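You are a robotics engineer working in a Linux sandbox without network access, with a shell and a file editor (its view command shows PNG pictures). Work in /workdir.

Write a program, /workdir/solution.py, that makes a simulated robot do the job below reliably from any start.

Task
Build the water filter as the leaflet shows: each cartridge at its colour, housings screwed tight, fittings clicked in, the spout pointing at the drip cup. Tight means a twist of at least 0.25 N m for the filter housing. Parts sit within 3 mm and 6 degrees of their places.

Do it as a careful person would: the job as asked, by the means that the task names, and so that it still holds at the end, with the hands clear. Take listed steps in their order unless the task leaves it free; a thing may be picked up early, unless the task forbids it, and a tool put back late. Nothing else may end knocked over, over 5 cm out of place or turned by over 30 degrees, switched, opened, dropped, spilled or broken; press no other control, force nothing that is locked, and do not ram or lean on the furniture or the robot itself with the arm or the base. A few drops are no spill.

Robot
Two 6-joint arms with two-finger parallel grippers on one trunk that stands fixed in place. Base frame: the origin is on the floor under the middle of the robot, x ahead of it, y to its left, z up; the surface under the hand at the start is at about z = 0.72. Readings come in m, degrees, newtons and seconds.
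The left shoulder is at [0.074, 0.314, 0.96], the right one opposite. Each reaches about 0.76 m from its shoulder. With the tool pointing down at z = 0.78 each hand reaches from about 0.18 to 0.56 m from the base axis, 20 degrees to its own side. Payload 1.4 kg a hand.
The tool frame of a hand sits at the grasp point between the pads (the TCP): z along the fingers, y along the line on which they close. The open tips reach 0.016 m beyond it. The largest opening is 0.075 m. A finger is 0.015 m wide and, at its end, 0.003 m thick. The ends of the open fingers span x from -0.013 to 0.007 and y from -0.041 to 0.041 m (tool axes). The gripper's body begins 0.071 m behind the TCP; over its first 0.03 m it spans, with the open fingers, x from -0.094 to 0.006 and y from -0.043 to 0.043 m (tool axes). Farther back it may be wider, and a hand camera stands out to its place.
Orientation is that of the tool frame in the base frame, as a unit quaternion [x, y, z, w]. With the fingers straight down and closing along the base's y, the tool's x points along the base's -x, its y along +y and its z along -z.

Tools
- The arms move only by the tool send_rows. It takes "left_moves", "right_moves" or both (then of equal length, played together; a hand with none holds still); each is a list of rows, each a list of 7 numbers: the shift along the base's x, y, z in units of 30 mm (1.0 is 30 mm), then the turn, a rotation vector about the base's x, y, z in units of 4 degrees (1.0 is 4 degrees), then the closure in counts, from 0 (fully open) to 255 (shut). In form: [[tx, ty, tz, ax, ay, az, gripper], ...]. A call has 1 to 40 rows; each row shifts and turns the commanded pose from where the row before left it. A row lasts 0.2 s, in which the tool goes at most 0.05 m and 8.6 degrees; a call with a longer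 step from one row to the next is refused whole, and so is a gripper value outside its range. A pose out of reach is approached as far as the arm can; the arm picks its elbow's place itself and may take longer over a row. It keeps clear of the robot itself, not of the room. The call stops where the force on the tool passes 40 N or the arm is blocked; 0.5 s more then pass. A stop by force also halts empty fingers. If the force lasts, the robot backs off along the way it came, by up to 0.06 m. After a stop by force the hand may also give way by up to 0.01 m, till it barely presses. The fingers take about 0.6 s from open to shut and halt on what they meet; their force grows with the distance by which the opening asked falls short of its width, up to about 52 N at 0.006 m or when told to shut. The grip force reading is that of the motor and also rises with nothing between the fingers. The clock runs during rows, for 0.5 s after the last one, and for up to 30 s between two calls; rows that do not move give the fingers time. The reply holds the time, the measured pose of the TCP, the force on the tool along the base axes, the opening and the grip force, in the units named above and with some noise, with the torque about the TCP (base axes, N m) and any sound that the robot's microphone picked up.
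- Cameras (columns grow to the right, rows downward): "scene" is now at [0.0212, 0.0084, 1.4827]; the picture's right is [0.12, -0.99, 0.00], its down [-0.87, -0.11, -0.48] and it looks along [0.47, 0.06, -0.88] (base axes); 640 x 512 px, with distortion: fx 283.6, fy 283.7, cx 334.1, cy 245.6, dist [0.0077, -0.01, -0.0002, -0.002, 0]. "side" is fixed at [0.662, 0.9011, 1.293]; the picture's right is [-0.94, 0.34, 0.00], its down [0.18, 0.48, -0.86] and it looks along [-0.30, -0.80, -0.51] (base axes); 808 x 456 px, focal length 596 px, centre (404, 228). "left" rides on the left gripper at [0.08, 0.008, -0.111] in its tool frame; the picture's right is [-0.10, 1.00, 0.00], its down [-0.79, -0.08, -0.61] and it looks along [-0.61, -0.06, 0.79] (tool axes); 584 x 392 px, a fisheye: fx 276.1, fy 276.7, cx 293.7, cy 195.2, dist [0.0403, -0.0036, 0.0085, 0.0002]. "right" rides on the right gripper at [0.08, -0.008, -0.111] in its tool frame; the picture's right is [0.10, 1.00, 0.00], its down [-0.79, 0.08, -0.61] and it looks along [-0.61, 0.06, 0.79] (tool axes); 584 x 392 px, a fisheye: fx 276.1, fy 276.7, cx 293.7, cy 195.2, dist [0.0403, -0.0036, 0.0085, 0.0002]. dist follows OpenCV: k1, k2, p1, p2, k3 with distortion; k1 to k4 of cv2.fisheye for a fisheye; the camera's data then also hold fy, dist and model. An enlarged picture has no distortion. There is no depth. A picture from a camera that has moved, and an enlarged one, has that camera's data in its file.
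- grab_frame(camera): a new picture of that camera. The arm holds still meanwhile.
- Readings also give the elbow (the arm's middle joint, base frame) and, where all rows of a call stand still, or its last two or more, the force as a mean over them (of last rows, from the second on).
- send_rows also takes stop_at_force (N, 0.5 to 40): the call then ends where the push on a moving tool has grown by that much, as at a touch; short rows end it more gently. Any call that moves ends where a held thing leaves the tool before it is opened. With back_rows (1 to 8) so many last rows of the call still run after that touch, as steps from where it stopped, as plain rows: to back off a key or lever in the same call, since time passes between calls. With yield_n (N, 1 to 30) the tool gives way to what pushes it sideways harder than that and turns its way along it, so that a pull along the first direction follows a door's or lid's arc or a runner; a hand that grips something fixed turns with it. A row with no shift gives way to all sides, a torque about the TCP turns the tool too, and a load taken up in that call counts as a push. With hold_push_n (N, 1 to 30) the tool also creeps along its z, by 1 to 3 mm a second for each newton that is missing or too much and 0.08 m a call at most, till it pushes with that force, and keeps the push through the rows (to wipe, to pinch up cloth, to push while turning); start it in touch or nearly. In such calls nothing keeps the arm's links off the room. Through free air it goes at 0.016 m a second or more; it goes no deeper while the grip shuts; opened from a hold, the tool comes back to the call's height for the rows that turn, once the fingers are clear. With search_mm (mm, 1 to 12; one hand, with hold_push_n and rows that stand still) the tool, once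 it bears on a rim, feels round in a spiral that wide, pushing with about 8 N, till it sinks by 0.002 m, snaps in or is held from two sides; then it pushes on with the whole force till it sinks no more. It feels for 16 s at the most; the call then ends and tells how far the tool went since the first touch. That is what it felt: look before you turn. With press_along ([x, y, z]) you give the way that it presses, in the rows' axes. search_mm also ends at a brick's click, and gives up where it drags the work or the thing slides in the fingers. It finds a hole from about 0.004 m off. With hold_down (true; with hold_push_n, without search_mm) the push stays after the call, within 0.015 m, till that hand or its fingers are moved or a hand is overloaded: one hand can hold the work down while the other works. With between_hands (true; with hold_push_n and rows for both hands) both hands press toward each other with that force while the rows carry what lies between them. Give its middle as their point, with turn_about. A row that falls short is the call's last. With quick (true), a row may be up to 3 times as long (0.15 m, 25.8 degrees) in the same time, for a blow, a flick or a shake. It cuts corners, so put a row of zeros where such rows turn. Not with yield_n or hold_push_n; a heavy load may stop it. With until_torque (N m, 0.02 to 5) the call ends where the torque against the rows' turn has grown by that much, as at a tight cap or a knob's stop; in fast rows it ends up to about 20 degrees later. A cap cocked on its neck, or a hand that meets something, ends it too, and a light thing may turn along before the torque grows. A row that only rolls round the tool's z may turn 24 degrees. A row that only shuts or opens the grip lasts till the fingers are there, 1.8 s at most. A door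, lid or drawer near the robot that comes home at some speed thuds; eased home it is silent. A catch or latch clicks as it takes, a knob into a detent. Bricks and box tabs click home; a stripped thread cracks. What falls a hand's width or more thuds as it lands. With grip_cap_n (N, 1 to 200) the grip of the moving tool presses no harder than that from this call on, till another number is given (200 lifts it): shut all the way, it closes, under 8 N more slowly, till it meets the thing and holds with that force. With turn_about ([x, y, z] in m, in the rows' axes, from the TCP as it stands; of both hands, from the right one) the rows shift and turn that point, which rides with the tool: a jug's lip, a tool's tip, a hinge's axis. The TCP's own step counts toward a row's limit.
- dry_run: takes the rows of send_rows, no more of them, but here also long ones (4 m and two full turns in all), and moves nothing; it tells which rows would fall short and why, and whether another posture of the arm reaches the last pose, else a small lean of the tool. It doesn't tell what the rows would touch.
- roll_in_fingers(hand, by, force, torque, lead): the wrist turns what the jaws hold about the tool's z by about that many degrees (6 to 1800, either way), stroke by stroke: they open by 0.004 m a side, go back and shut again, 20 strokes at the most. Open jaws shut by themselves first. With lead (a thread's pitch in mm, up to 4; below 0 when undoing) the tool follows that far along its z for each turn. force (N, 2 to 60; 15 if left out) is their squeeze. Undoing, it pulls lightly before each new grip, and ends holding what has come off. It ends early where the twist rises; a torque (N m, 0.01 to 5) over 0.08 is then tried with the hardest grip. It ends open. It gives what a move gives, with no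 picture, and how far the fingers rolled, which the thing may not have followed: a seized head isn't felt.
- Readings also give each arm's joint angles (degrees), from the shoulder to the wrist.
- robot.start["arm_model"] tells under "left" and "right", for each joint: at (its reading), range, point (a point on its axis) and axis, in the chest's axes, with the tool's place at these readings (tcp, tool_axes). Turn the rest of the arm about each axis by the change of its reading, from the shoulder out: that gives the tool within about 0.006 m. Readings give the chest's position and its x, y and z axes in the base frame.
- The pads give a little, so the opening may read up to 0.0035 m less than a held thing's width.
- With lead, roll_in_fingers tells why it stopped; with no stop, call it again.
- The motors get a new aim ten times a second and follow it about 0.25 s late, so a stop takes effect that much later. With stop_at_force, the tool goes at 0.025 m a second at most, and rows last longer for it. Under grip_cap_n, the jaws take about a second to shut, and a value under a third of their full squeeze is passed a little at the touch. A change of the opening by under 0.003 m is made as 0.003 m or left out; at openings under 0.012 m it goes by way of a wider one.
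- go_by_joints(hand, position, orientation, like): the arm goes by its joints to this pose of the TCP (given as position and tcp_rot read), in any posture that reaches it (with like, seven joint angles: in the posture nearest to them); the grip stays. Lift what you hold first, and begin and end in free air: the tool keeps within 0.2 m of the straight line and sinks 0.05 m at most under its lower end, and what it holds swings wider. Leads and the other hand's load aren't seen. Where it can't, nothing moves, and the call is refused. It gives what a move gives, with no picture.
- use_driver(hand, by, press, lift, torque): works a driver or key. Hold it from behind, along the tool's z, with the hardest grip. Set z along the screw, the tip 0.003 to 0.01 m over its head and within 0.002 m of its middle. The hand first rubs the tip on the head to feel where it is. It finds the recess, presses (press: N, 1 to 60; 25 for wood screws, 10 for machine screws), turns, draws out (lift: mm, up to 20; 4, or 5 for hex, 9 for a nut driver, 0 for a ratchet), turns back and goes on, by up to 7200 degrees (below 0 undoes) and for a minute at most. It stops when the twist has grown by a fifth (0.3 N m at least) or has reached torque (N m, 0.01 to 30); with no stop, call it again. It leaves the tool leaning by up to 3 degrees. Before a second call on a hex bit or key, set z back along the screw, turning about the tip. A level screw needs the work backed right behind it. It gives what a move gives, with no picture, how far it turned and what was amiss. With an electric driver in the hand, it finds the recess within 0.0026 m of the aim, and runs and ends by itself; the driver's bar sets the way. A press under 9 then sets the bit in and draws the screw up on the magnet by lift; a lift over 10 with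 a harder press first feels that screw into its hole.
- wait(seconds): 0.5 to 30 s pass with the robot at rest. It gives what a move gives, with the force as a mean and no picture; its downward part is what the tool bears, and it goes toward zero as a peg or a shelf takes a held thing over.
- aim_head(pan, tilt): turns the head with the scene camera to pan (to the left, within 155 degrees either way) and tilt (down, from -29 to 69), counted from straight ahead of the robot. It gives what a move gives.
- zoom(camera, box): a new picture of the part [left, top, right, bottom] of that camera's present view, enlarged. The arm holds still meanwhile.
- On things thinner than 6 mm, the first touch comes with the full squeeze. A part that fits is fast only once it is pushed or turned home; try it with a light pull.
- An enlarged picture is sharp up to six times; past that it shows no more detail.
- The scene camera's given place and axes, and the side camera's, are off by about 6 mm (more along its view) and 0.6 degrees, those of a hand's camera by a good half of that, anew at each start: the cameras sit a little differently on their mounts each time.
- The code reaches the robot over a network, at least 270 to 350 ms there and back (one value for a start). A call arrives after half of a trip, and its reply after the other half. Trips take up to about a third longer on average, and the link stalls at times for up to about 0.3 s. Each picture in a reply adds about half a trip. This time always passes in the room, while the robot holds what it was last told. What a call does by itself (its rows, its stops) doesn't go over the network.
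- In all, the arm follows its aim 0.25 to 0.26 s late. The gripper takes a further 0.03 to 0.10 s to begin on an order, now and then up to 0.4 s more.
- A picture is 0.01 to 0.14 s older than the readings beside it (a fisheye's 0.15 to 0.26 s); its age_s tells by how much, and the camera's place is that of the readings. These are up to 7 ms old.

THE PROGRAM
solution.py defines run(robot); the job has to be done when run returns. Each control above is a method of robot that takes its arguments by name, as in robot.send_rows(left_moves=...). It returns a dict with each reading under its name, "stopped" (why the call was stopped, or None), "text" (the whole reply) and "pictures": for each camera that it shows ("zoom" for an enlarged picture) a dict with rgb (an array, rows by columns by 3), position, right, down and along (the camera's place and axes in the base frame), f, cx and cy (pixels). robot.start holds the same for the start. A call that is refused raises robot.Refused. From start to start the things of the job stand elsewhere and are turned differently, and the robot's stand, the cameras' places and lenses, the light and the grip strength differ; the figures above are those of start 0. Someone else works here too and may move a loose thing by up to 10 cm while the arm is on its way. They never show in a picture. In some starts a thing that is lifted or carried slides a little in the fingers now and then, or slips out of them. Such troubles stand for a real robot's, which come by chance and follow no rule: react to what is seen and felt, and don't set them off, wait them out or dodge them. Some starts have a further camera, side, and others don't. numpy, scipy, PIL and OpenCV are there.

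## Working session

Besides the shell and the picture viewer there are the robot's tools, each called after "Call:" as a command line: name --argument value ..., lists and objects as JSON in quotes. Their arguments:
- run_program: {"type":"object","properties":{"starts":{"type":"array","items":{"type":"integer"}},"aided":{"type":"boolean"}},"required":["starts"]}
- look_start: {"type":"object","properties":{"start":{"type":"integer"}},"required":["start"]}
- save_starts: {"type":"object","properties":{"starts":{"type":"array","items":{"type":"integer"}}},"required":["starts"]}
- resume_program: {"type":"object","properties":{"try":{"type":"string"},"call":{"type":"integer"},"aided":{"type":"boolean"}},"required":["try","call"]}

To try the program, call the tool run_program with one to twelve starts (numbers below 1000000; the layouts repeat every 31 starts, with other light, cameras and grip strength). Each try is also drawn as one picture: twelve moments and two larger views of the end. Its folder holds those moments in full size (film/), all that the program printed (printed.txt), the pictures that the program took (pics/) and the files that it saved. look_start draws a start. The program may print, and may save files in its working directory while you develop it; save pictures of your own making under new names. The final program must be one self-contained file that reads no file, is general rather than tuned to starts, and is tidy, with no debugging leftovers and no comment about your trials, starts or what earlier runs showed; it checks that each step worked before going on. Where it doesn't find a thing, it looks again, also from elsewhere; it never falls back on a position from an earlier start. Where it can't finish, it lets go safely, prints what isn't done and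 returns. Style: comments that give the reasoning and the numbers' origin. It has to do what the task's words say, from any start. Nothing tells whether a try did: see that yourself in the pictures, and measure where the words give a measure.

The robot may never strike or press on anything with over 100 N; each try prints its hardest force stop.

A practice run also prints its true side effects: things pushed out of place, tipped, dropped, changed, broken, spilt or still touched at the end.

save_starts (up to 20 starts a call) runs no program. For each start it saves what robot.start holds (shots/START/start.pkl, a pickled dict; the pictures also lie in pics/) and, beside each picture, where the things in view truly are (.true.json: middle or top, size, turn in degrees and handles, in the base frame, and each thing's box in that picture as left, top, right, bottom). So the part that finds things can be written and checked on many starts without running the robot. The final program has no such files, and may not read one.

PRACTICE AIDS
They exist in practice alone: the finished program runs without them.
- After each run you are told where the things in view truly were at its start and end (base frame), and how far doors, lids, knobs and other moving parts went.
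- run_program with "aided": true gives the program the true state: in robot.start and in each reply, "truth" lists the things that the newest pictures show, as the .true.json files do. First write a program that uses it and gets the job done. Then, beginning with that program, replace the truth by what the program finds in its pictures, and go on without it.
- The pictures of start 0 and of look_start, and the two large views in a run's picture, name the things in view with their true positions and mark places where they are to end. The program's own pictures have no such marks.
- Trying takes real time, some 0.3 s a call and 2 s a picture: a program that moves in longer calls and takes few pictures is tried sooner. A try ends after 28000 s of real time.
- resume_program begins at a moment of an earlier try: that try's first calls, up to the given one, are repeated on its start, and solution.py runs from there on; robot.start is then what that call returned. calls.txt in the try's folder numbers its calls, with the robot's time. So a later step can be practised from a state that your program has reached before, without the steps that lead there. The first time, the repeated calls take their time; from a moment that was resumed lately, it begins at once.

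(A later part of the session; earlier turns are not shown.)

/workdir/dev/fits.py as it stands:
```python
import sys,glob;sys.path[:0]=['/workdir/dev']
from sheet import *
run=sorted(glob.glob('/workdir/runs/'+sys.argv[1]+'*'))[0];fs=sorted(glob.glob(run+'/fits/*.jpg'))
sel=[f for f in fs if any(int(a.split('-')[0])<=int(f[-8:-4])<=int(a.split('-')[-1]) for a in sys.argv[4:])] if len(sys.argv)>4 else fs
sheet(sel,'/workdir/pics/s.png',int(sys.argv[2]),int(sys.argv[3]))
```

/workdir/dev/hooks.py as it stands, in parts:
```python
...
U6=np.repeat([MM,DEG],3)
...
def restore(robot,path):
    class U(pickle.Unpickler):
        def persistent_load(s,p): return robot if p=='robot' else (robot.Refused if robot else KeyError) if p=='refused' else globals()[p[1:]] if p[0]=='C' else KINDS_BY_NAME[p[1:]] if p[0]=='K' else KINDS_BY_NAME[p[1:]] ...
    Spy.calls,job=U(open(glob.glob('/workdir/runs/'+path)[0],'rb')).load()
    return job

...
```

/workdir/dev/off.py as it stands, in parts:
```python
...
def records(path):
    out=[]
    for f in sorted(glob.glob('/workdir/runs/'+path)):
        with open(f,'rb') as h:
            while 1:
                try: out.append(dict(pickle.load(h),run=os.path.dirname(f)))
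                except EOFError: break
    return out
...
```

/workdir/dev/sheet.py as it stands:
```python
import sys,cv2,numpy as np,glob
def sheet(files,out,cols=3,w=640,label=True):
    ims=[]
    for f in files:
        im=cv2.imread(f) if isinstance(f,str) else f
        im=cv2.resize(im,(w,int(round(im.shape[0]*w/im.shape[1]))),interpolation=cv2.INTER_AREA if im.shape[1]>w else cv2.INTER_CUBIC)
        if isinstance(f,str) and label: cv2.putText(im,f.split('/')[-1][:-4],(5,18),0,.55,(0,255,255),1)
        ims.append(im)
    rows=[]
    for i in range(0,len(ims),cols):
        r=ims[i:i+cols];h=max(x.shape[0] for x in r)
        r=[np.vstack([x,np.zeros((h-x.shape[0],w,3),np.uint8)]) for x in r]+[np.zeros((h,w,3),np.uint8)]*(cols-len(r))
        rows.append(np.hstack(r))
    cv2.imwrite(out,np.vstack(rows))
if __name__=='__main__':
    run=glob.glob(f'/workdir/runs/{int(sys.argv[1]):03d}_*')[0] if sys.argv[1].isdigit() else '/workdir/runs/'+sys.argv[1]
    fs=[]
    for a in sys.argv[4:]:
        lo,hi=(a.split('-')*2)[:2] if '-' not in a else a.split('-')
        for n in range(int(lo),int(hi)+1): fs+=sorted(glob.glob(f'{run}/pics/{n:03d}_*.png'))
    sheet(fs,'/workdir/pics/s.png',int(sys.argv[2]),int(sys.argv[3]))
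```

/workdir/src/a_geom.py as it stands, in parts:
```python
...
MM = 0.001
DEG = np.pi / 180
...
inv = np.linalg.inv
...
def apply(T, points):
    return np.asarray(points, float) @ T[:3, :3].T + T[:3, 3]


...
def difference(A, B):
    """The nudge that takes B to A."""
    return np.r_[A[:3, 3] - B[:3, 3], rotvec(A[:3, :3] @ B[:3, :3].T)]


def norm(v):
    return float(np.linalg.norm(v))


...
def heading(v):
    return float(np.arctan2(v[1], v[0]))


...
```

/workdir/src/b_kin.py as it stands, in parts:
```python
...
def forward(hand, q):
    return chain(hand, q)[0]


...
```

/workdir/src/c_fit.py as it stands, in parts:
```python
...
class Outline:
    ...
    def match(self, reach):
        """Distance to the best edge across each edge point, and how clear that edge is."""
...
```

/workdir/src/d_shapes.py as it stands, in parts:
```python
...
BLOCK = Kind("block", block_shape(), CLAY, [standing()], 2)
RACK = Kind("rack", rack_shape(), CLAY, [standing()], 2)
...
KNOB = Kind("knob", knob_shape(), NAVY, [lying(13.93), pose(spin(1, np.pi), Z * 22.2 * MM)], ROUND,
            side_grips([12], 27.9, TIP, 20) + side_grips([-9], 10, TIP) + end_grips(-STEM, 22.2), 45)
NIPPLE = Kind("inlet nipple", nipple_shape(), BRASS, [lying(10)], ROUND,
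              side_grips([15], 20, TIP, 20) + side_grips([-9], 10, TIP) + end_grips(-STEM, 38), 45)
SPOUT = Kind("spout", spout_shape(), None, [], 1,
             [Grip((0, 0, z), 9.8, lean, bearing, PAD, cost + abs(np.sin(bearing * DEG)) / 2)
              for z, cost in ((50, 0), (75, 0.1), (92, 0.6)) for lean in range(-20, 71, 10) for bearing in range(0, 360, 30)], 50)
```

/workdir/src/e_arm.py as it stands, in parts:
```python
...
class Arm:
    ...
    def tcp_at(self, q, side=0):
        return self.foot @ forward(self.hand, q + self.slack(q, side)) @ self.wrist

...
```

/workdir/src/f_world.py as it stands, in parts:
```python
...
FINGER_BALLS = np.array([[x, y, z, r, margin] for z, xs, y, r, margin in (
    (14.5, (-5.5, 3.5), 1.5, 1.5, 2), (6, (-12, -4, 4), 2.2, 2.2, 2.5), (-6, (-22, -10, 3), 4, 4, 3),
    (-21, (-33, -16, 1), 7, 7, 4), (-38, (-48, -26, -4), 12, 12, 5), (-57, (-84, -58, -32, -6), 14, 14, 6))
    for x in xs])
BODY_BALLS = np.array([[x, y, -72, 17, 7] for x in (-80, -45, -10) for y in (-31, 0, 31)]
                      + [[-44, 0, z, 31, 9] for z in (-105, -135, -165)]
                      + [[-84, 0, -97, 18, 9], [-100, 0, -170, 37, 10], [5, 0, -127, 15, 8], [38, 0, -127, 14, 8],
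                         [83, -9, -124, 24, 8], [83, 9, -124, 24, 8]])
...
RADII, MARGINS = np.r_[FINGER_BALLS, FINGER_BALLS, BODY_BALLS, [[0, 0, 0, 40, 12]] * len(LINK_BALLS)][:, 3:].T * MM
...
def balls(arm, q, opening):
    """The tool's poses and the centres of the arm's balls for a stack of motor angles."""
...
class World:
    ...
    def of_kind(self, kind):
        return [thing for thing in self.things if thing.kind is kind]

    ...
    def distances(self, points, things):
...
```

```bash
cd /workdir && python3 dev/fits.py 034_start11 4 400 165 174 177 190 194 206 209 217; cat src/f_world.py
```

```text
from e_arm import *
from scipy.sparse.csgraph import dijkstra

# ----------------------------------------------------------------------------------------------
# What stands where, and ways for an arm that keep clear of it
# ----------------------------------------------------------------------------------------------
# The hand as balls (tool frame, mm): centre, radius, and the gap to other things at which it starts
# to feel cramped. Fingertips are placed by sight; the body's shape and place are known less well.
FINGER_BALLS = np.array([[x, y, z, r, margin] for z, xs, y, r, margin in (
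    (14.5, (-5.5, 3.5), 1.5, 1.5, 2), (6, (-12, -4, 4), 2.2, 2.2, 2.5), (-6, (-22, -10, 3), 4, 4, 3),
    (-21, (-33, -16, 1), 7, 7, 4), (-38, (-48, -26, -4), 12, 12, 5), (-57, (-84, -58, -32, -6), 14, 14, 6))
    for x in xs])
BODY_BALLS = np.array([[x, y, -72, 17, 7] for x in (-80, -45, -10) for y in (-31, 0, 31)]
                      + [[-44, 0, z, 31, 9] for z in (-105, -135, -165)]
                      + [[-84, 0, -97, 18, 9], [-100, 0, -170, 37, 10], [5, 0, -127, 15, 8], [38, 0, -127, 14, 8],
                         [83, -9, -124, 24, 8], [83, 9, -124, 24, 8]])
# Balls of 40 mm along the links, as shares of the way from one joint to the next.
LINK_BALLS = [(1, 0.6), (2, 0), (2, 0.25), (2, 0.5), (2, 0.75), (3, 0), (3, 0.6)]
RADII, MARGINS = np.r_[FINGER_BALLS, FINGER_BALLS, BODY_BALLS, [[0, 0, 0, 40, 12]] * len(LINK_BALLS)][:, 3:].T * MM
FAR = 0.08      # gaps wider than this are all the same


def balls(arm, q, opening):
    """The tool's poses and the centres of the arm's balls for a stack of motor angles."""
    T, places, _ = chain(arm.hand, q + arm.usual_slack)
    finger = FINGER_BALLS[:, :3] * MM + Y * np.broadcast_to(opening, len(q))[:, None, None] / 2
    body = np.broadcast_to(BODY_BALLS[:, :3] * MM, (len(q), len(BODY_BALLS), 3))
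    hand = np.concatenate([finger, finger * [1, -1, 1], body], 1) @ T[:, :3, :3].transpose(0, 2, 1)
    links = np.stack([places[:, j] + share * (places[:, j + 1] - places[:, j]) for j, share in LINK_BALLS], 1)
    return arm.foot @ T, apply(arm.foot, np.concatenate([hand + T[:, None, :3, 3], links], 1))


def joint_room(q):
    """How far the joints are from the ends of their ranges; negative if out of reach."""
    return np.nan_to_num(np.minimum(q - LOW, HIGH - q), nan=-1.0).min(-1)


class Thing:
    def __init__(self, kind, T, holder=None):
        self.kind, self.shape, self.T = kind, kind.shape, T
        self.holder = holder    # the thing that it rides on
        self.lost = False       # whether it has to be looked for

    @property
    def centre(self):
        return apply(self.T, self.shape.centre)

    @property
    def corners(self):
        return apply(self.T, self.shape.corners)


def obstacle(low, high, T=np.eye(4)):
    """A plain box (m)."""
    shape = Shape()
    shape.box(np.divide(low, MM), np.divide(high, MM))
    return Thing(Kind("obstacle", shape.close()), T)


def upward(T):
    """The way by which open fingers leave a thing: up, as far as the plane of their pads allows."""
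    return unit(Z - T[..., :3, 1] * T[..., 2:3, 1])


class World:
    def __init__(self):
        self.things = []
        self.screens = []       # parts of the room that can hide things
        # The table and the robot's own platform. Until the rest has been seen, the arms keep over the
        # tallest thing of the job and well away from where walls and leaflet may be.
        self.room = [obstacle((-1, -1, 0), (2, 2, TABLE)), obstacle((-0.1, -0.45, 0.79), (0.165, 0.45, 0.845)),
                     obstacle((0.1, -1, 0), (2, 2, 0.875)), obstacle((-1, -1, 0), (2, -0.42, 2)),
                     obstacle((0, -1, 0), (1, 2, 1), pose(spin(1, 25 * DEG), [0.52, 0, TABLE]))]
        # Each arm waits folded up on its own side while the other works.
        self.idle = {hand: obstacle((0, 0.31 * -s - 0.08, 1.0), (0.33, 0.31 * -s + 0.08, 1.4))
                     for hand, s in SIDE.items()}

    def move(self, thing, T):
        """Gives a thing a new pose, along with what rides on it."""
        change = T @ inv(thing.T)
        for other in self.things:
            if other.holder is thing:
                other.T = change @ other.T
        thing.T = T

    def of_kind(self, kind):
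        return [thing for thing in self.things if thing.kind is kind]

    def others(self, thing):
        """Everything that may hide a thing or be in its way."""
        return [t for t in self.things + self.screens if t is not thing]

    def distances(self, points, things):
        flat = points.reshape(-1, 3)
        nearest = np.full(len(flat), FAR)
        x, y, z = np.ascontiguousarray(flat.T)
        for thing in things:
            corners = thing.corners
            low, high = corners.min(0) - FAR, corners.max(0) + FAR
            near = np.flatnonzero((z < high[2]) & (x > low[0]) & (x < high[0]) & (y > low[1]) & (y < high[1]))
            if len(near):
                nearest[near] = np.minimum(nearest[near], thing.shape.distance(apply(inv(thing.T), flat[near])))
        return nearest.reshape(points.shape[:-1])

    def ease(self, arm, q, opening):
        """Gaps round the arm and what it holds, in units of the gap that feels cramped: one row for
        each posture, one column for each ball."""
        T, centres = balls(arm, q, opening)
        things = self.others(arm.held) + self.room + [self.idle[arm.hand]]
        ease = (self.distances(centres, things) - RADII) / MARGINS
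        if arm.held is None:
            return ease
        skin = arm.held.shape.skin
        skin = apply(arm.in_hand, skin[::len(skin) // 60 + 1, :3])
        load = self.distances(skin @ T[:, :3, :3].transpose(0, 2, 1) + T[:, None, :3, 3], things)
        return np.hstack([ease, load / (7 * MM)])

    def stance_costs(self, arm, T, opening, rise, lenient=False):
        """How awkward it is to bring the hand straight down by `rise` to each of a stack of poses. What
        was planned with a margin is checked leniently later, when things are measured a little off."""
        opening, rise = np.broadcast_to(opening, len(T)), np.broadcast_to(rise, len(T))
        q = np.stack([arm.joints_for(poses(T[:, :3, :3], T[:, :3, 3] + upward(T) * share * rise[:, None]))
                      for share in (0, 0.5, 1)])
        room = joint_room(q).min(0)
        tilt = np.abs(T[:, 2, 1])       # of the line on which the fingers close
        least_room, least_tip, least_body = (0.1 * DEG, -1.4, -0.1) if lenient else (2.5 * DEG, 0, 0.3)
        cost = np.where((room > least_room) & (tilt < 0.66), np.exp(-np.abs(room) / (7 * DEG)) + tilt ** 2, np.inf)
        tips = np.r_[MARGINS < 3.5 * MM]
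        for level, closing, weight in ((q[0], 0, 1), (q[2], 0, 0.3), (q[1], 0, 0.3), (q[0], SPARE - 2 * MM, 0)):
            live = np.flatnonzero(np.isfinite(cost))
            if len(live):
                ease = self.ease(arm, level[live], opening[live] - closing)[:, :len(tips)]
                tip, body = ease[:, tips].min(1), ease[:, ~tips].min(1)
                fits = (tip > least_tip) & (body > least_body)
                cost[live[fits]] += weight * (np.exp(-tip[fits]) + 3 * np.exp(-body[fits]))
                cost[live[~fits]] = np.inf
        return cost

    def route(self, arm, goal):
        """Joint angles that lead to the goal, one straight leg after another; None if none is found.

        The legs of a random road map are checked only when the shortest way wants them."""
        draw = np.random.default_rng(1)
        levers = np.array([0.45, 0.45, 0.4, 0.25, 0.2, 0.1])
        ends = np.array([arm.q, goal])
        tight = self.ease(arm, ends, arm.opening).min(1)

        def leg_cost(a, b):
            span = norm((nodes[a] - nodes[b]) * levers)
            along = np.linspace(0, 1, int(span / 0.012) + 3)
            ease = self.ease(arm, nodes[a] + along[:, None] * (nodes[b] - nodes[a]), arm.opening).min(1)
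            # A moving arm strays from its path, so it needs wide gaps, save where it starts and ends.
            needed = np.full(len(along), 1.6)
            for end, way in ((a, along), (b, 1 - along)):
                if end < 2:
                    needed = np.minimum(needed, tight[end] - 0.3 + way * span / 0.03)
            return np.inf if np.any(ease < needed) else 0.1 + span * (1 + 20 * np.exp(-ease).mean())

        for count in (20, 60, 150):
            raised = [arm.joints_for(shifted(T, Z * up - back * unit((T[:3, 3] - waist(arm.hand)) * [1, 1, 0])))
                      for T in map(arm.tcp_at, ends) for up in (0.04, 0.09, 0.15) for back in (0, 0.4 * up, up)]
            blend = ends[0] + draw.uniform(0, 1, (8 * count, 1)) * (ends[1] - ends[0])
            blend += draw.normal([0, -10, 0, 0, 0, 0], np.sqrt(count) * np.array([3, 4, 4, 4, 3, 3]), blend.shape) * DEG
            nodes = np.vstack([raised, blend])
            nodes = nodes[joint_room(nodes) > 2 * DEG]
            nodes = np.vstack([ends, nodes[self.ease(arm, nodes, arm.opening).min(1) > 2.2][:count + 18]])
            costs = 0.1 + np.linalg.norm((nodes[:, None] - nodes) * levers, axis=2)
            checked = set()
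            while len(checked) < 400:
                total, before = dijkstra(np.where(np.isfinite(costs), costs, 0), indices=1, return_predecessors=True)
                if not np.isfinite(total[0]):
                    break
                path = [0]
                while path[-1] != 1:
                    path.append(before[path[-1]])
                fresh = [leg for leg in zip(path, path[1:]) if frozenset(leg) not in checked]
                if not fresh:
                    return nodes[path[1:]]
                for a, b in fresh:
                    checked.add(frozenset((a, b)))
                    costs[a, b] = costs[b, a] = leg_cost(a, b)
        return None
```

View /workdir/pics/s.png

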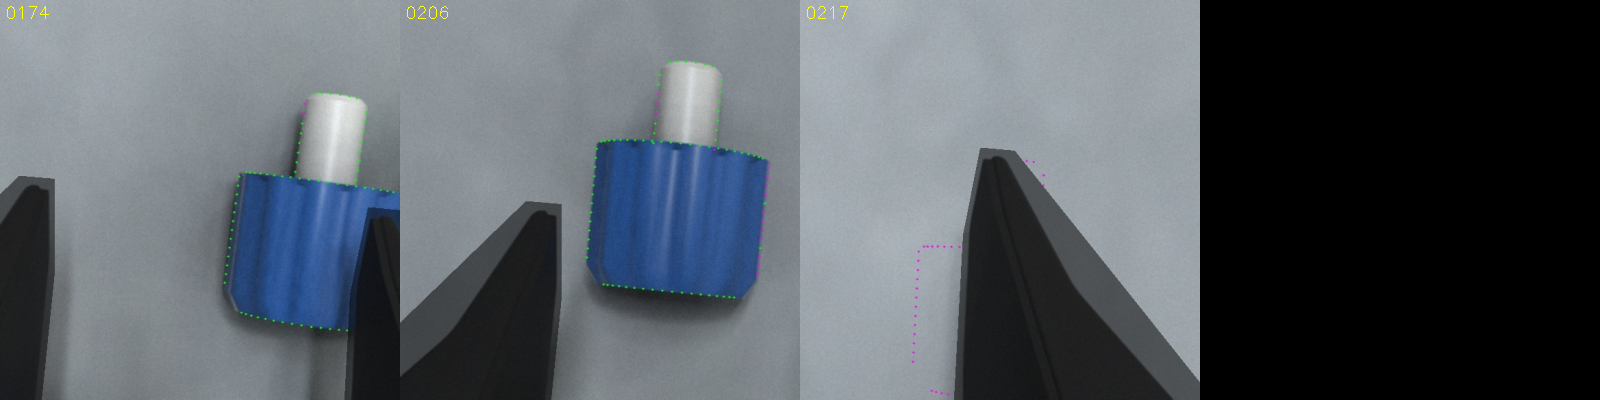

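```bash
cd /workdir && cat > dev/mv.py <<'E'
"mv.py RUN FROM TO : compact moves"
import sys;sys.path[:0]=['/workdir/dev']
from off import *
np.set_printoptions(precision=1,suppress=True,linewidth=200)
for m in records(sys.argv[1]+'/moves.pkl'):
    if int(sys.argv[2])<=m['call']<=int(sys.argv[3]):
        h=m['hand'];T=forward(h,m['q']);A=forward(h,m['aims'][-1]);d=difference(A,T)/U6
        print(m['call'],h[0],m['who'][:6],len(m['aims']),(T[:3,3]/MM).round(),'lag',d[:3],'%.1f'%norm(d[3:]),'dq',(m['aims'][-1]-m['q'])/DEG,'F',m['force'].round(),'q',(m['q']/DEG).round(),'op %.0f'%(m['opening']/MM),str(m['stop'] or '')[30:50])
E
python3 dev/mv.py 034_start11 164 171; python3 dev/mv.py 034_start11 194 216; python3 dev/mv.py 034_start11 283 291; grep -n "LOW\|HIGH" src/b_kin.py; ls runs/034_start11/film
```

```text
164 r follow 2 [ 340. -205.  787.] lag [ 2.9 -0.1 -2.1] 0.6 dq [ 0.3  0.6 -0.6 -0.1 -0.6  0.3] F [-6. -0.  4.] q [-6. 22. 59. -5. 32. 95.] op 34 
165 r grip 1 [ 340. -205.  787.] lag [ 2.9 -0.6 -1.9] 0.4 dq [ 0.1  0.6 -0.6 -0.1 -0.4  0.2] F [-3.  0.  2.] q [-6. 22. 59. -5. 32. 95.] op 42 
167 r shake 10 [ 336. -204.  775.] lag [ 1.6 -0.6  0.8] 0.5 dq [-0.1 -0.1  0.  -0.3  0.1 -0. ] F [-0. -1. -1.] q [-7. 26. 57. -4. 33. 91.] op 42 
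168 r shake 14 [ 354. -207.  758.] lag [-12.    1.4  -7. ] 3.1 dq [ 0.   1.1  0.4  1.6 -0.  -0. ] F [-1. -1.  4.] q [ -7.  32.  55. -12.  33.  91.] op 42 
169 r shake 11 [ 354. -206.  757.] lag [-11.9   1.   -5.8] 3.1 dq [-0.1  0.8  0.3  2.   0.  -0.2] F [-0. -0.  4.] q [ -7.  33.  55. -13.  33.  91.] op 42 
170 r shake 11 [ 354. -206.  756.] lag [-11.6   1.   -5.6] 3.0 dq [-0.1  0.7  0.3  2.1 -0.1 -0.1] F [ 0. -0.  2.] q [ -7.  33.  55. -13.  33.  91.] op 42 
171 r shake 13 [ 348. -207.  786.] lag [0.6 0.4 1. ] 0.5 dq [-0.  -0.1 -0.  -0.1  0.3 -0.2] F [-2.  1. -0.] q [-7. 24. 57. -5. 32. 91.] op 42 
194 r grip 1 [ 274. -165.  783.] lag [-3.2  0.5 -1.2] 0.9 dq [-0.1  0.6  0.1  0.1  0.5 -0.5] F [ 1. -0.  3.] q [ 3. 25. 52. 18. 32. 77.] op 42 
196 r shake 10 [ 279. -165.  774.] lag [-5.2 -1.  -1.2] 1.3 dq [-0.2  0.3  0.3  0.7 -0.  -0. ] F [0. 1. 3.] q [ 3. 28. 51. 15. 32. 77.] op 42 
197 r shake 10 [ 279. -165.  774.] lag [-7.8 -1.5 -1.6] 2.0 dq [-0.2  0.4  0.3  1.3 -0.1 -0.2] F [1. 1. 0.] q [ 3. 27. 51. 15. 32. 77.] op 42 
198 r shake 10 [ 278. -165.  774.] lag [-9.1 -1.6 -2.2] 2.3 dq [-0.3  0.6  0.5  1.3 -0.1 -0.1] F [-1.  1.  2.] q [ 3. 27. 51. 15. 32. 77.] op 42 
199 r shake 10 [ 279. -166.  773.] lag [-11.2  -1.4  -2. ] 2.8 dq [-0.4  0.7  0.6  1.5  0.2 -0.2] F [0. 0. 2.] q [ 3. 28. 51. 15. 31. 77.] op 42 
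200 r shake 14 [ 302. -157.  770.] lag [-37.2  -9.9 -24.1] 9.0 dq [ 0.   3.8  1.8  2.9 -4.1 -1.1] F [ 2.  1. 16.] q [ 3. 31. 50.  8. 36. 78.] op 42 
201 r shake 17 [ 303. -156.  770.] lag [-38.6 -10.8 -24.5] 9.6 dq [ 0.   3.6  2.   3.2 -4.5 -0.7] F [ 1.  1. 14.] q [ 3. 31. 50.  8. 36. 77.] op 42 
202 r shake 17 [ 304. -156.  771.] lag [-39.5 -10.9 -24.7] 9.7 dq [ 0.1  3.5  2.1  3.3 -4.7 -0.8] F [-3.  4. 17.] q [ 2. 31. 50.  8. 36. 77.] op 42 
203 r shake 10 [ 295. -158.  782.] lag [ 0.6 -0.2 -0.2] 0.1 dq [-0.1  0.1 -0.1 -0.1  0.  -0.1] F [-2.  1. -0.] q [ 2. 28. 50. 12. 37. 77.] op 42 
204 r follow 2 [ 289. -168.  785.] lag [-20.8  -2.8  -5.8] 5.6 dq [-0.5  1.6  1.   3.  -0.4 -0.1] F [0. 4. 4.] q [ 0. 29. 48. 19. 36. 72.] op 42 
205 r grip 1 [ 289. -168.  785.] lag [-20.8  -2.8  -5.8] 5.5 dq [-0.5  1.6  1.   3.  -0.4 -0.2] F [1. 4. 5.] q [ 0. 29. 48. 19. 36. 72.] op 42 
207 r shake 11 [ 300. -157.  779.] lag [-24.3  -1.8  -7.1] 6.3 dq [-0.2  2.   1.2  3.2  0.  -0. ] F [0. 1. 5.] q [ 2. 31. 47. 15. 36. 75.] op 42 
208 r shake 12 [ 299. -156.  778.] lag [-28.7  -2.8  -7.5] 7.7 dq [-0.4  2.3  1.2  4.3 -0.  -0.2] F [-2.  2.  7.] q [ 2. 31. 47. 15. 37. 76.] op 42 
209 r shake 12 [ 299. -156.  777.] lag [-34.6  -3.3  -7.4] 9.2 dq [-0.5  2.5  1.5  5.4  0.  -0.3] F [0. 4. 8.] q [ 3. 31. 47. 14. 36. 76.] op 42 
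210 r shake 12 [ 298. -156.  777.] lag [-38.8  -3.7  -8.4] 10.1 dq [-0.6  2.9  2.   5.4  0.1 -0.1] F [-1.  3.  8.] q [ 3. 31. 47. 15. 36. 75.] op 42 
211 r shake 16 [ 253. -160.  744.] lag [-0.5  0.1 -0.4] 0.2 dq [ 0.1 -0.   0.1 -0.1 -0.2  0.1] F [ 0.  0. -0.] q [ 2. 41. 49. 16. 37. 75.] op 42 
212 r shake 15 [ 253. -160.  744.] lag [-0.7 -0.3 -0.5] 0.4 dq [ 0.1 -0.1  0.1 -0.1 -0.3 -0.1] F [ 0. -2. -1.] q [ 2. 41. 49. 16. 37. 76.] op 42 
213 r shake 15 [ 253. -160.  744.] lag [ 0.   0.4 -0.5] 0.5 dq [ 0.2 -0.1  0.2 -0.5 -0.1 -0. ] F [ 0. -1.  1.] q [ 2. 41. 49. 16. 37. 75.] op 42 
214 r shake 14 [ 230. -162.  781.] lag [0.4 0.4 0.9] 0.5 dq [ 0.1 -0.3  0.1 -0.1  0.1 -0.2] F [-0. -0.  0.] q [ 1. 34. 50. 30. 37. 76.] op 42 
215 r follow 6 [ 259. -161.  777.] lag [5.2 0.3 1.8] 1.8 dq [ 0.3 -0.9 -0.4 -0.3 -0.5 -0.3] F [ 0. -1. -2.] q [ 2. 32. 49. 23. 36. 75.] op 42 
216 r grip 1 [ 259. -161.  777.] lag [5.1 0.3 1.8] 1.8 dq [ 0.3 -0.9 -0.4 -0.3 -0.5 -0.3] F [-0. -0. -2.] q [ 2. 32. 49. 23. 36. 75.] op 42 
283 r follow 8 [218. -88. 982.] lag [-3.1  3.6  2.1] 0.7 dq [ 0.6  0.5 -0.9  0.8  0.6  0.6] F [-4. -7. -4.] q [44. 11.  3. 82.  5. 39.] op 42 
287 r follow 8 [ 247. -185.  975.] lag [  -6.2 -139.2   11.6] 19.8 dq [-36.3  -3.1   3.2   4.3  -0.6 -18.4] F [-1.  1.  0.] q [23. 12.  8. 87.  5. 28.] op 42 
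289 r follow 23 [ 244. -187.  974.] lag [ -9.8  28.2 -58. ] 128.7 dq [   2.9  -27.4   34.8  -31.9   28.  -114.9] F [-4. -0. -2.] q [23. 12.  9. 87.  5. 28.] op 42 
291 r follow 16 [ 241. -188.  972.] lag [ 73.9 -26.6 -65. ] 83.0 dq [-14.  -15.8  26.2 -41.5  22.9 -79.2] F [ 0.  0. -1.] q [23. 12. 10. 87.  5. 28.] op 42 
13:LOW = np.array([-140, -88, -58, -88, -82, -118]) * DEG
14:HIGH = np.array([140, 118, 85, 88, 82, 118]) * DEG
00_0s.png
01_27s.png
02_58s.png
03_85s.png
04_109s.png
05_166s.png
06_208s.png
07_264s.png
08_328s.png
09_416s.png
10_514s.png
11_607s.png
```

View /workdir/runs/034_start11/film.png

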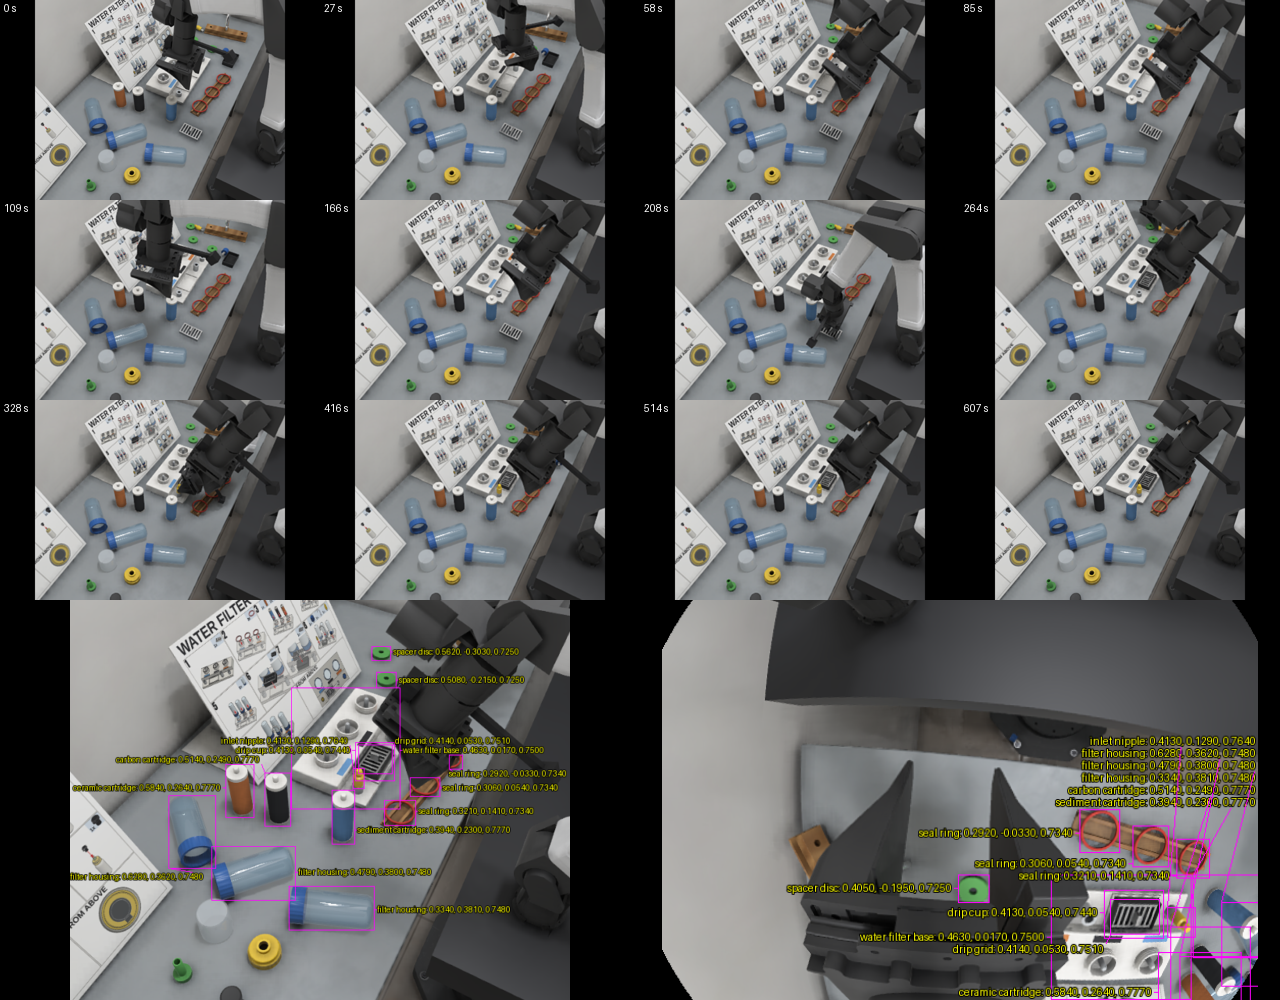

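```bash
cd /workdir && cat > dev/near.py <<'E'
"near.py RUN CKCALL calls... : nearest balls to things"
import sys;sys.path[:0]=['/workdir/dev']
from off import *
np.set_printoptions(precision=1,suppress=True,linewidth=200)
job=restore(None,'%s/ck/%04d.pkl'%(sys.argv[1],int(sys.argv[2])));w=job.world
for t in w.things:
    if t.kind in (BLOCK,SPOUT,KNOB,NIPPLE,RACK): print(t.kind.name,t.T[:3,3]/MM,heading(t.T[:3,0])/DEG)
for m in records(sys.argv[1]+'/moves.pkl'):
    if str(m['call']) in sys.argv[3:]:
        arm=job.arms[m['hand']];T,c=balls(arm,m['q'][None],m['opening']);out=[]
        for t in w.things+w.screens+w.room:
            d=w.distances(c[0],[t])-RADII;k=d.argmin();out.append((d[k]/MM,t.kind.name,k,c[0,k]/MM))
        print(m['call'],'tcp',T[0,:3,3]/MM,'x',T[0,:3,0],'z',T[0,:3,2],[('%.0f'%o[0],o[1],int(o[2]),o[3].round()) for o in sorted(out,key=lambda o:o[0])[:4]])
E
python3 dev/near.py 034_start11 161 168 197 200 204 210; grep -E " among (spout|block)| find block" runs/034_start11/notes.txt | cut -c1-220; python3 -c "
import sys;sys.path[:0]=['/workdir/dev']
from off import *
print(len(FINGER_BALLS)*2,len(BODY_BALLS))"; ls runs/034_start11/pics | sed -n '40,46p'
```

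```text
block [ 389.6 -335.6  720. ] 7.3003918359395295
knob [ 342.6 -188.4  733.9] 172.81018551270736
inlet nipple [409.6 129.1 752.1] 90.27458069515215
spout [ 389.6 -335.6  743.1] 98.44590691200355
rack [303.5  53.2 720. ] 80.7507690406188
168 tcp [ 349.9 -205.6  750.3] x [-0.   0.9  0.5] z [ 0.2  0.5 -0.8] [('-6', 'knob', 18, array([ 332., -202.,  730.])), ('3', 'spout', 41, array([ 366., -282.,  796.])), ('9', 'obstacle', 18, array([ 332., -202.,  730.])), ('9', 'block', 32, array([ 307., -304.,  750.]))]
197 tcp [ 273.6 -168.3  769.4] x [-0.3  0.8  0.5] z [-0.1  0.5 -0.9] [('24', 'knob', 11, array([ 323., -216.,  779.])), ('25', 'spout', 49, array([ 323., -332.,  867.])), ('32', 'obstacle', 18, array([ 252., -173.,  754.])), ('40', 'base', 54, array([ 163., -290., 1100.]))]
200 tcp [ 296.8 -159.6  764.3] x [-0.3  0.8  0.5] z [-0.1  0.5 -0.8] [('12', 'spout', 49, array([ 336., -331.,  853.])), ('13', 'knob', 8, array([ 334., -190.,  767.])), ('25', 'obstacle', 18, array([ 276., -162.,  747.])), ('40', 'base', 54, array([ 171., -291., 1096.]))]
204 tcp [ 283.7 -169.9  780.6] x [-0.3  0.8  0.6] z [-0.1  0.5 -0.8] [('17', 'spout', 49, array([ 334., -341.,  865.])), ('29', 'knob', 11, array([ 334., -218.,  787.])), ('40', 'base', 54, array([ 166., -295., 1099.])), ('40', 'ceramic cartridge', 54, array([ 166., -295., 1099.]))]
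210 tcp [ 292.6 -158.9  772.1] x [-0.3  0.8  0.6] z [-0.1  0.5 -0.8] [('6', 'spout', 49, array([ 342., -330.,  857.])), ('19', 'knob', 11, array([ 342., -207.,  779.])), ('34', 'obstacle', 18, array([ 271., -162.,  756.])), ('40', 'base', 54, array([ 172., -290., 1095.]))]
#76 115s find block 0.64 [ 0.41 -0.33  0.73] [ 0.02 -0.    1.  ]
#76 115s find block 0.89 [ 0.39 -0.34  0.73] [-0.   -0.01  1.  ]
#76 115s among spout 0.88 [ 0.39 -0.34  0.74] 98.45 [(0.88, 98), (0.72, 92), (0.73, 102), (0.63, 88), (0.63, 108), (0.55, -174), (0.62, 83), (0.55, 152)]
36 18
044_zoom.png
046_zoom.json
046_zoom.png
049_zoom.json
049_zoom.png
051_zoom.json
051_zoom.png
```

```bash
cd /workdir && python3 - <<'E'
import cv2,numpy as np
ims=[cv2.imread(f'runs/034_start11/film/{n}.png') for n in ('00_0s','08_328s','09_416s','10_514s')]
print(ims[0].shape)
ims=[cv2.resize(i[:i.shape[0]*6//10,i.shape[1]*4//10:],None,fx=2,fy=2,interpolation=cv2.INTER_CUBIC) for i in ims]
cv2.imwrite('pics/s.png',np.vstack([np.hstack(ims[:2]),np.hstack(ims[2:])]))
E
```

```text
(400, 640, 3)
```

View /workdir/pics/s.png

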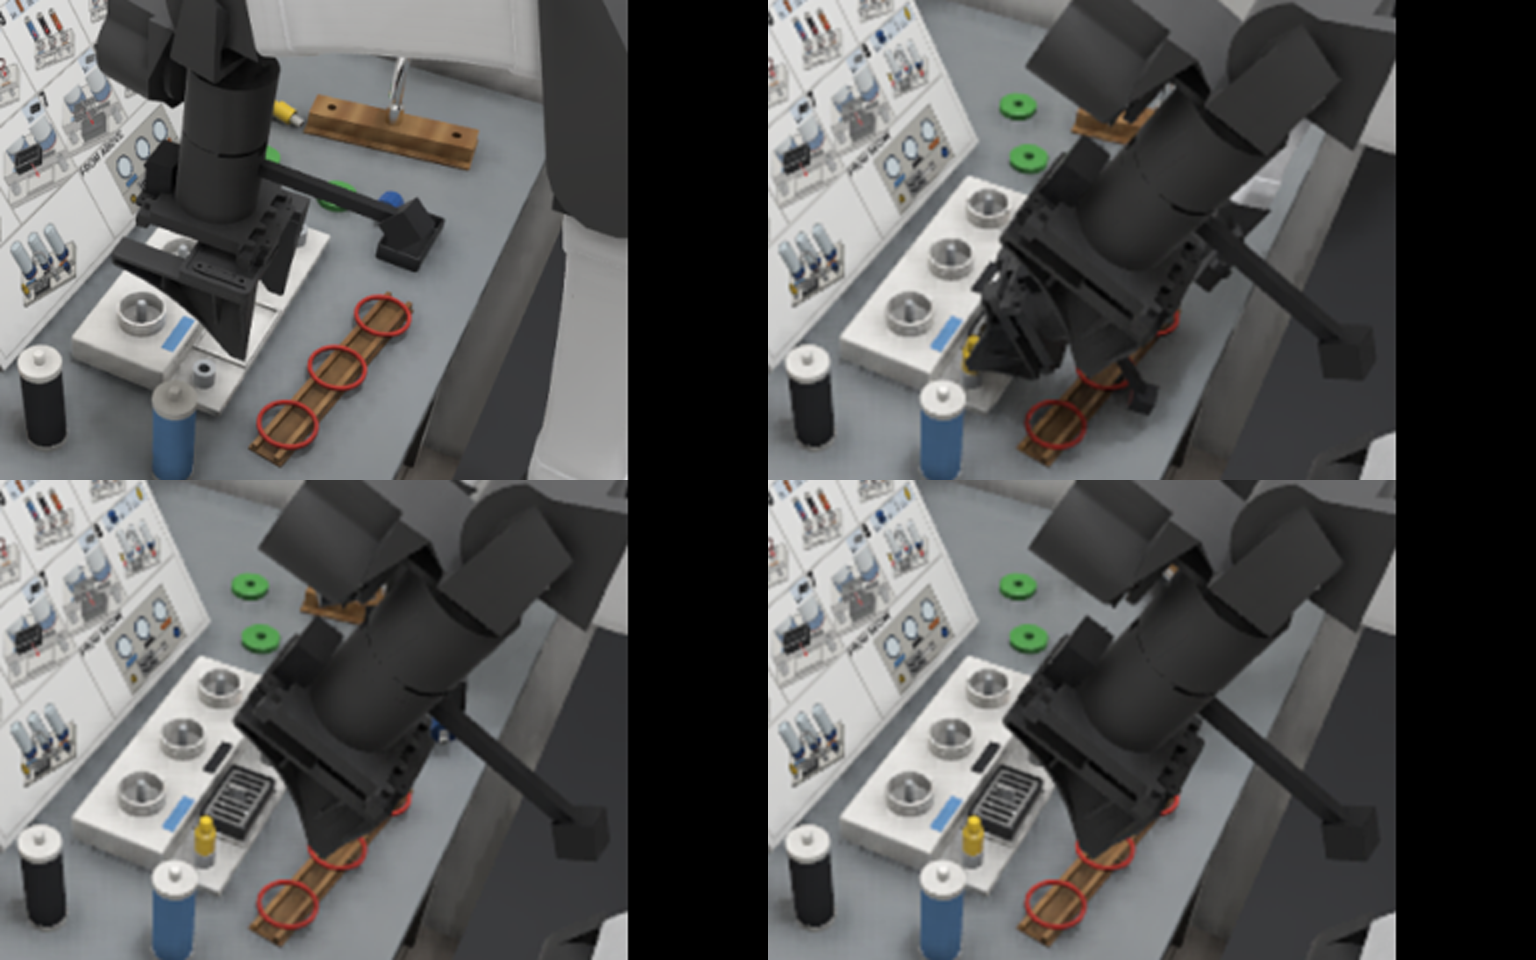

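```bash
cd /workdir && cat > /tmp/t.py <<'E'
import sys;sys.path[:0]=['/workdir/dev']
from off import *
np.set_printoptions(precision=0,suppress=True,linewidth=200)
job=restore(None,'034_start11/ck/0161.pkl');w=job.world;sp=w.of_kind(SPOUT)[0];arm=job.arms['right']
bend=np.array([(28.4 - 28.4 * np.cos(a), 0, 85 + 28.4 * np.sin(a)) for a in np.linspace(0, np.pi, 7)]+[(56.8,0,70)])*MM
for m in records('034_start11/moves.pkl'):
    if m['call'] in (167,168,170):
        print(m['call'],(apply(inv(arm.tcp_at(m['q']))@sp.T,bend)/MM).round().tolist())
E
python3 /tmp/t.py; ./n 034_start12 295 400 'land|REPLY' | head -30; python3 dev/fits.py 034_start12 4 400 299-318
```

```text
167 [[-87.0, 75.0, -105.0], [-77.0, 76.0, -115.0], [-63.0, 76.0, -119.0], [-48.0, 74.0, -116.0], [-38.0, 70.0, -106.0], [-34.0, 66.0, -93.0], [-38.0, 63.0, -79.0], [-45.0, 60.0, -66.0]]
168 [[-78.0, 64.0, -119.0], [-68.0, 67.0, -129.0], [-54.0, 67.0, -133.0], [-39.0, 65.0, -130.0], [-29.0, 61.0, -120.0], [-25.0, 56.0, -107.0], [-28.0, 52.0, -93.0], [-36.0, 48.0, -81.0]]
170 [[-77.0, 65.0, -120.0], [-67.0, 67.0, -130.0], [-53.0, 67.0, -134.0], [-39.0, 65.0, -131.0], [-28.0, 61.0, -122.0], [-24.0, 57.0, -108.0], [-28.0, 53.0, -95.0], [-35.0, 49.0, -82.0]]
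#295 base 0.80 n 98 [-0.7 0.3 -1 -0.3 0.1 0.3]
#295 seated inlet nipple 1.0 54 [-0.2 0.4 -0.1] [-0.6 1.2] 0.01
#295 CHECKPOINT install spout 45 cpu 128
#295 stops spout 12 6.56 11 13
#295 PLAN spout 0.93 right 270 0 False [ 0.36 -0.31  0.74]
#299 block 0.98 n 189 [0.3 -0.1 -0.4 0 0 0]
#299 loose 0.83 n 129 [-0.3 0.3 0 -0.4 0.2 -1.7] 1.0
#302 grip 8.6 49.9 [-0.5 -0.8 0.2 0 -0.1 -0.1]
#304 held 0.88 n 133 [-0.3 -0.7 -1.7 -1.8 0.5 -0.7]
#306 held 0.76 n 123 [1.1 -0.5 -8.8 5.1 1.5 -2.9]
#306 block 0.99 n 186 [0.3 -0.5 0.5 0.1 0.1 0]
#308 held 0.73 n 124 [4.6 -8.4 2.7 -4.7 -2.7 -0.4]
#308 block 0.97 n 191 [1.2 -0.1 -0.2 0 -0.1 0.1]
#309 at [-0.2 -0.5 9.2] [0 0.1] [-0.7 -0.6 -0.5]
#310 held 0.75 n 115 [-0.5 -0.1 1.2 -0.1 0.1 -0.3]
#310 at [-0.1 -0.1 10.3] [0.1 0] [-0.7 -0.6 -0.5]
#313 PLAN spout 2.64 right 342 0 True [0.54 0.03 0.76]
#317 block 0.94 n 113 [-0.2 0.6 1.2 0.1 0.1 -0.2]
#317 loose 0.04 n 150 [-0.3 -0.2 0.2 0.6 -0.3 1.2] 1.0
#317 TROUBLE advance it is not where it was
#393 TROUBLE advance the spout is not found
```

View /workdir/pics/s.png

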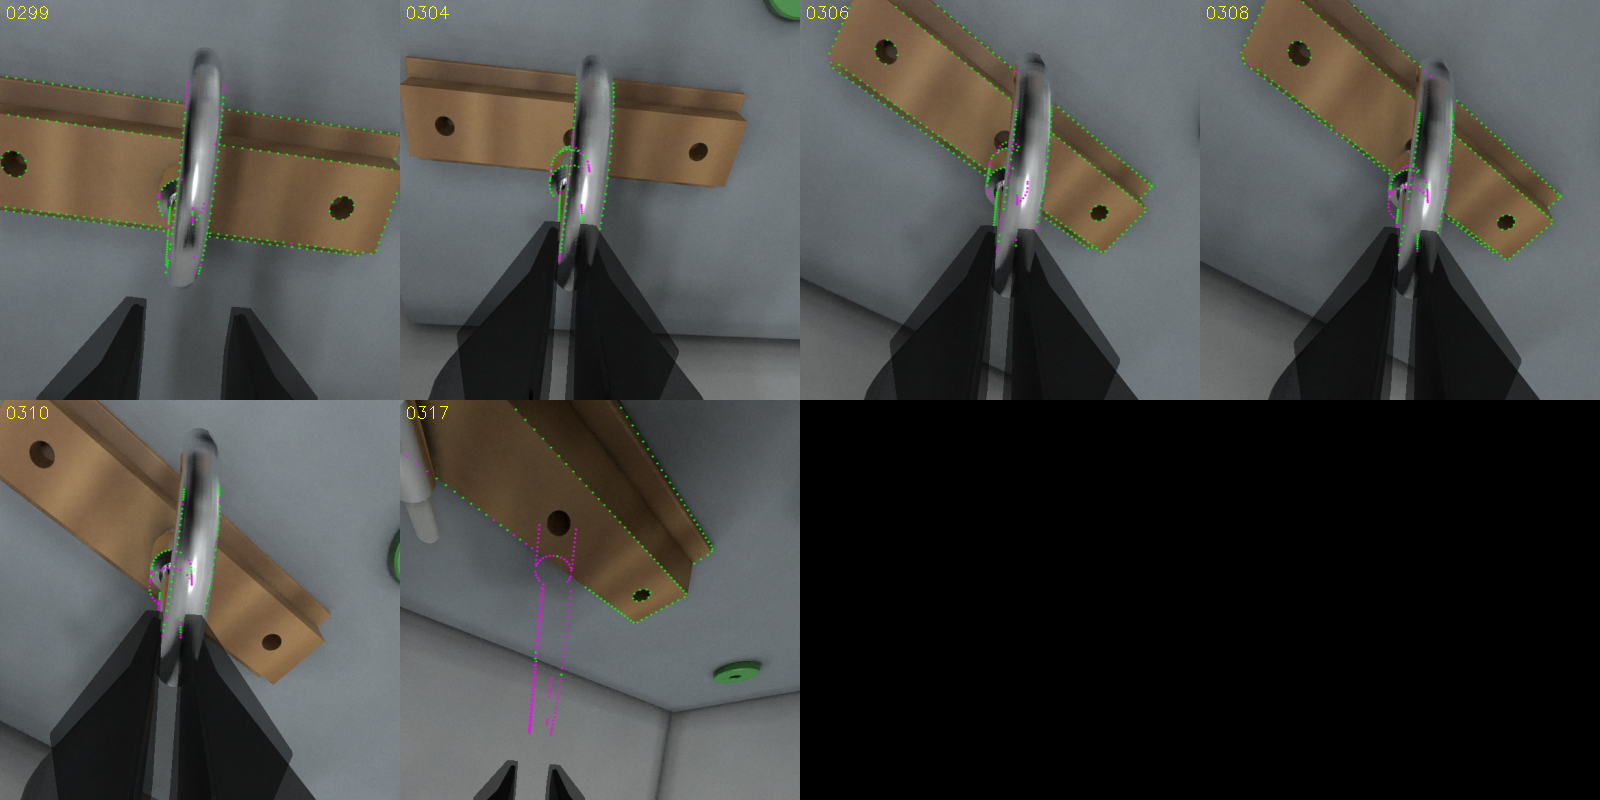

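```bash
cd /workdir && for s in 0 1 2 12 13; do python3 dev/mv.py 034_start$s 150 300 | grep -E " exert " | awk -v s=$s '{print s,$0}' | sed -E 's/ q \[.*op [0-9]+//; s/ +/ /g' | awk '{l[NR]=$0} END{for(i=1;i<=NR;i++) if(l[i]~/blocked/||l[i+1]~/blocked/||l[i]~/ (1[5-9]|2.)\.\]/) print l[i]}' | head -8; done; cat > /tmp/t.py <<'E'
import glob,re,numpy as np
first=[];later=[]
for f in glob.glob('/workdir/runs/034_start*/notes.txt')+glob.glob('/workdir/runs/033_start*/notes.txt'):
    if 'start11' in f: continue
    prev=None
    for l in open(f):
        m=re.match(r'#(\d+) \S+ land \[(.*)\]',l)
        if m:
            d=np.linalg.norm(np.array(m[2].split(),float));(later if prev==int(m[1])-1 else first).append(d);prev=int(m[1])
print(len(first),np.percentile(first,[50,90,99,100]).round(1),len(later),np.percentile(later,[50,90,99,100]).round(1))
E
python3 /tmp/t.py; python3 - <<'E'
import sys;sys.path[:0]=['/workdir/dev']
from off import *
for s in (0,1,2,3,9,15,19):
    job=restore(None,sorted(glob.glob(f'/workdir/runs/034_start{s}/ck/*'))[-1][14:])
    print(s,[(a.bias[:6]/DEG).round(1).tolist() for a in job.arms.values()])
E
```

```text
0 184 r exert 9 [434. 188. 778.] lag [-42.1 -55.4 -97.4] 18.3 dq [ 0.1 5.2 2.7 10.3 -1.5 -0.1] F [-5. -6. 15.] 
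0 227 r exert 9 [417. -34. 770.] lag [-43.7 -33.6 -58.9] 15.1 dq [-0.4 3.4 1.7 10. -1.5 -0.2] F [ 0. -0. 10.] 
0 229 r exert 9 [420. -33. 772.] lag [-71.8 -52.2 -85.6] 23.2 dq [-0.2 4.7 3.1 15.4 -2.4 -0.3] F [ 1. 1. -5.] the arm was blocked
0 255 r exert 9 [429. 39. 834.] lag [-44.9 -50.7 -91.3] 20.5 dq [-0.1 6.4 3.1 9.8 -7.7 -0.5] F [-4. -3. 20.] 
1 161 r exert 9 [361. 185. 786.] lag [-34.5 -58.4 -91.5] 18.8 dq [-0.1 4.7 2.3 11.8 0.2 0.2] F [-1. -1. 12.] 
1 163 r exert 9 [364. 185. 793.] lag [ -59.3 -91.6 -138.1] 30.6 dq [ 0.2 6.9 2.8 20.9 0.9 0.9] F [ 0. -0. 1.] the arm was blocked
1 240 r exert 9 [362. 38. 861.] lag [-28.4 -35.2 -51.9] 12.0 dq [ 0.1 3.9 3.1 4.5 -2.8 0.7] F [ 3. 0. 15.] 
2 188 r exert 9 [407. 123. 765.] lag [-37.9 -39.8 -74.6] 15.2 dq [-0.1 5.1 1.9 7.6 5.4 0.6] F [-5. -5. 16.] 
2 189 r exert 9 [406. 122. 762.] lag [ -56.9 -61.4 -102.6] 22.1 dq [-0.2 7.2 2.8 11. 7.8 0.7] F [-3. -6. 22.] 
2 191 r exert 9 [407. 125. 766.] lag [ -79.6 -90.6 -135. ] 31.1 dq [-0.4 9.5 3.6 17.1 10.5 1.2] F [ 1. 2. -1.] the arm was blocked
2 251 r exert 9 [397. -34. 835.] lag [-24.9 -19.8 -49.3] 8.2 dq [ 0. 5.4 3.1 -0.3 -0.1 -0.2] F [-0. -1. 17.] 
12 256 r exert 9 [ 534. -131. 757.] lag [-59.1 -21. -69.1] 16.2 dq [-0.2 3.7 2.4 10.1 -1.2 -0.3] F [-4. -1. 13.] 
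12 258 r exert 9 [ 535. -130. 761.] lag [ -92.4 -33.8 -102.9] 26.1 dq [-0.3 5.3 2.8 18.1 -2. -0.8] F [ 0. 0. -0.] the arm was blocked
12 289 r exert 9 [ 534. -133. 758.] lag [-59. -21.1 -67.9] 16.4 dq [ 0. 3.9 1.8 10.6 -1.8 -0. ] F [-2. -0. 13.] 
12 291 r exert 9 [ 535. -129. 759.] lag [-92.7 -35.6 -98.2] 25.0 dq [-0.4 5.5 3. 16.4 -2.4 -0.7] F [ 2. 0. -0.] the arm was blocked
13 164 r exert 9 [348. 61. 765.] lag [-36.5 -45.3 -61. ] 15.6 dq [-0. 3.5 1.7 10.3 -1.5 0. ] F [-1. -1. 12.] 
13 166 r exert 9 [350. 64. 769.] lag [-58. -72.5 -90.9] 24.8 dq [-0.1 4.8 2.4 17.7 -2.2 -0.6] F [0. 0. 0.] the arm was blocked
300 [ 1.9  5.  10.  56.3] 205 [ 2.1  5.3 55.3 56.2]
0 [[-0.1, -0.2, -0.0, 0.0, -0.2, 0.5], [-0.1, -0.2, -0.2, -0.1, 0.1, -0.1]]
1 [[0.1, -0.3, -0.2, 0.2, -0.1, 0.2], [0.1, -0.4, 0.3, -0.6, 0.0, 0.2]]
2 [[0.1, -0.5, 0.2, -0.1, -0.0, 0.0], [-0.0, -0.3, -0.1, -0.1, 0.0, -0.1]]
3 [[0.0, -0.3, 0.0, 0.0, -0.0, -0.0], [0.2, -0.3, -0.3, 0.1, 0.3, -0.3]]
9 [[0.0, 0.0, 0.0, 0.0, 0.0, 0.0], [0.1, -0.0, -0.3, -0.0, -0.0, 0.1]]
15 [[0.0, -0.1, -0.0, -0.1, -0.0, -0.0], [0.0, -0.1, 0.2, -0.3, 0.0, -0.0]]
19 [[-0.0, 0.1, 0.1, -0.2, -0.0, -0.1], [-0.1, -0.1, -0.0, -0.3, 0.0, -0.1]]
```

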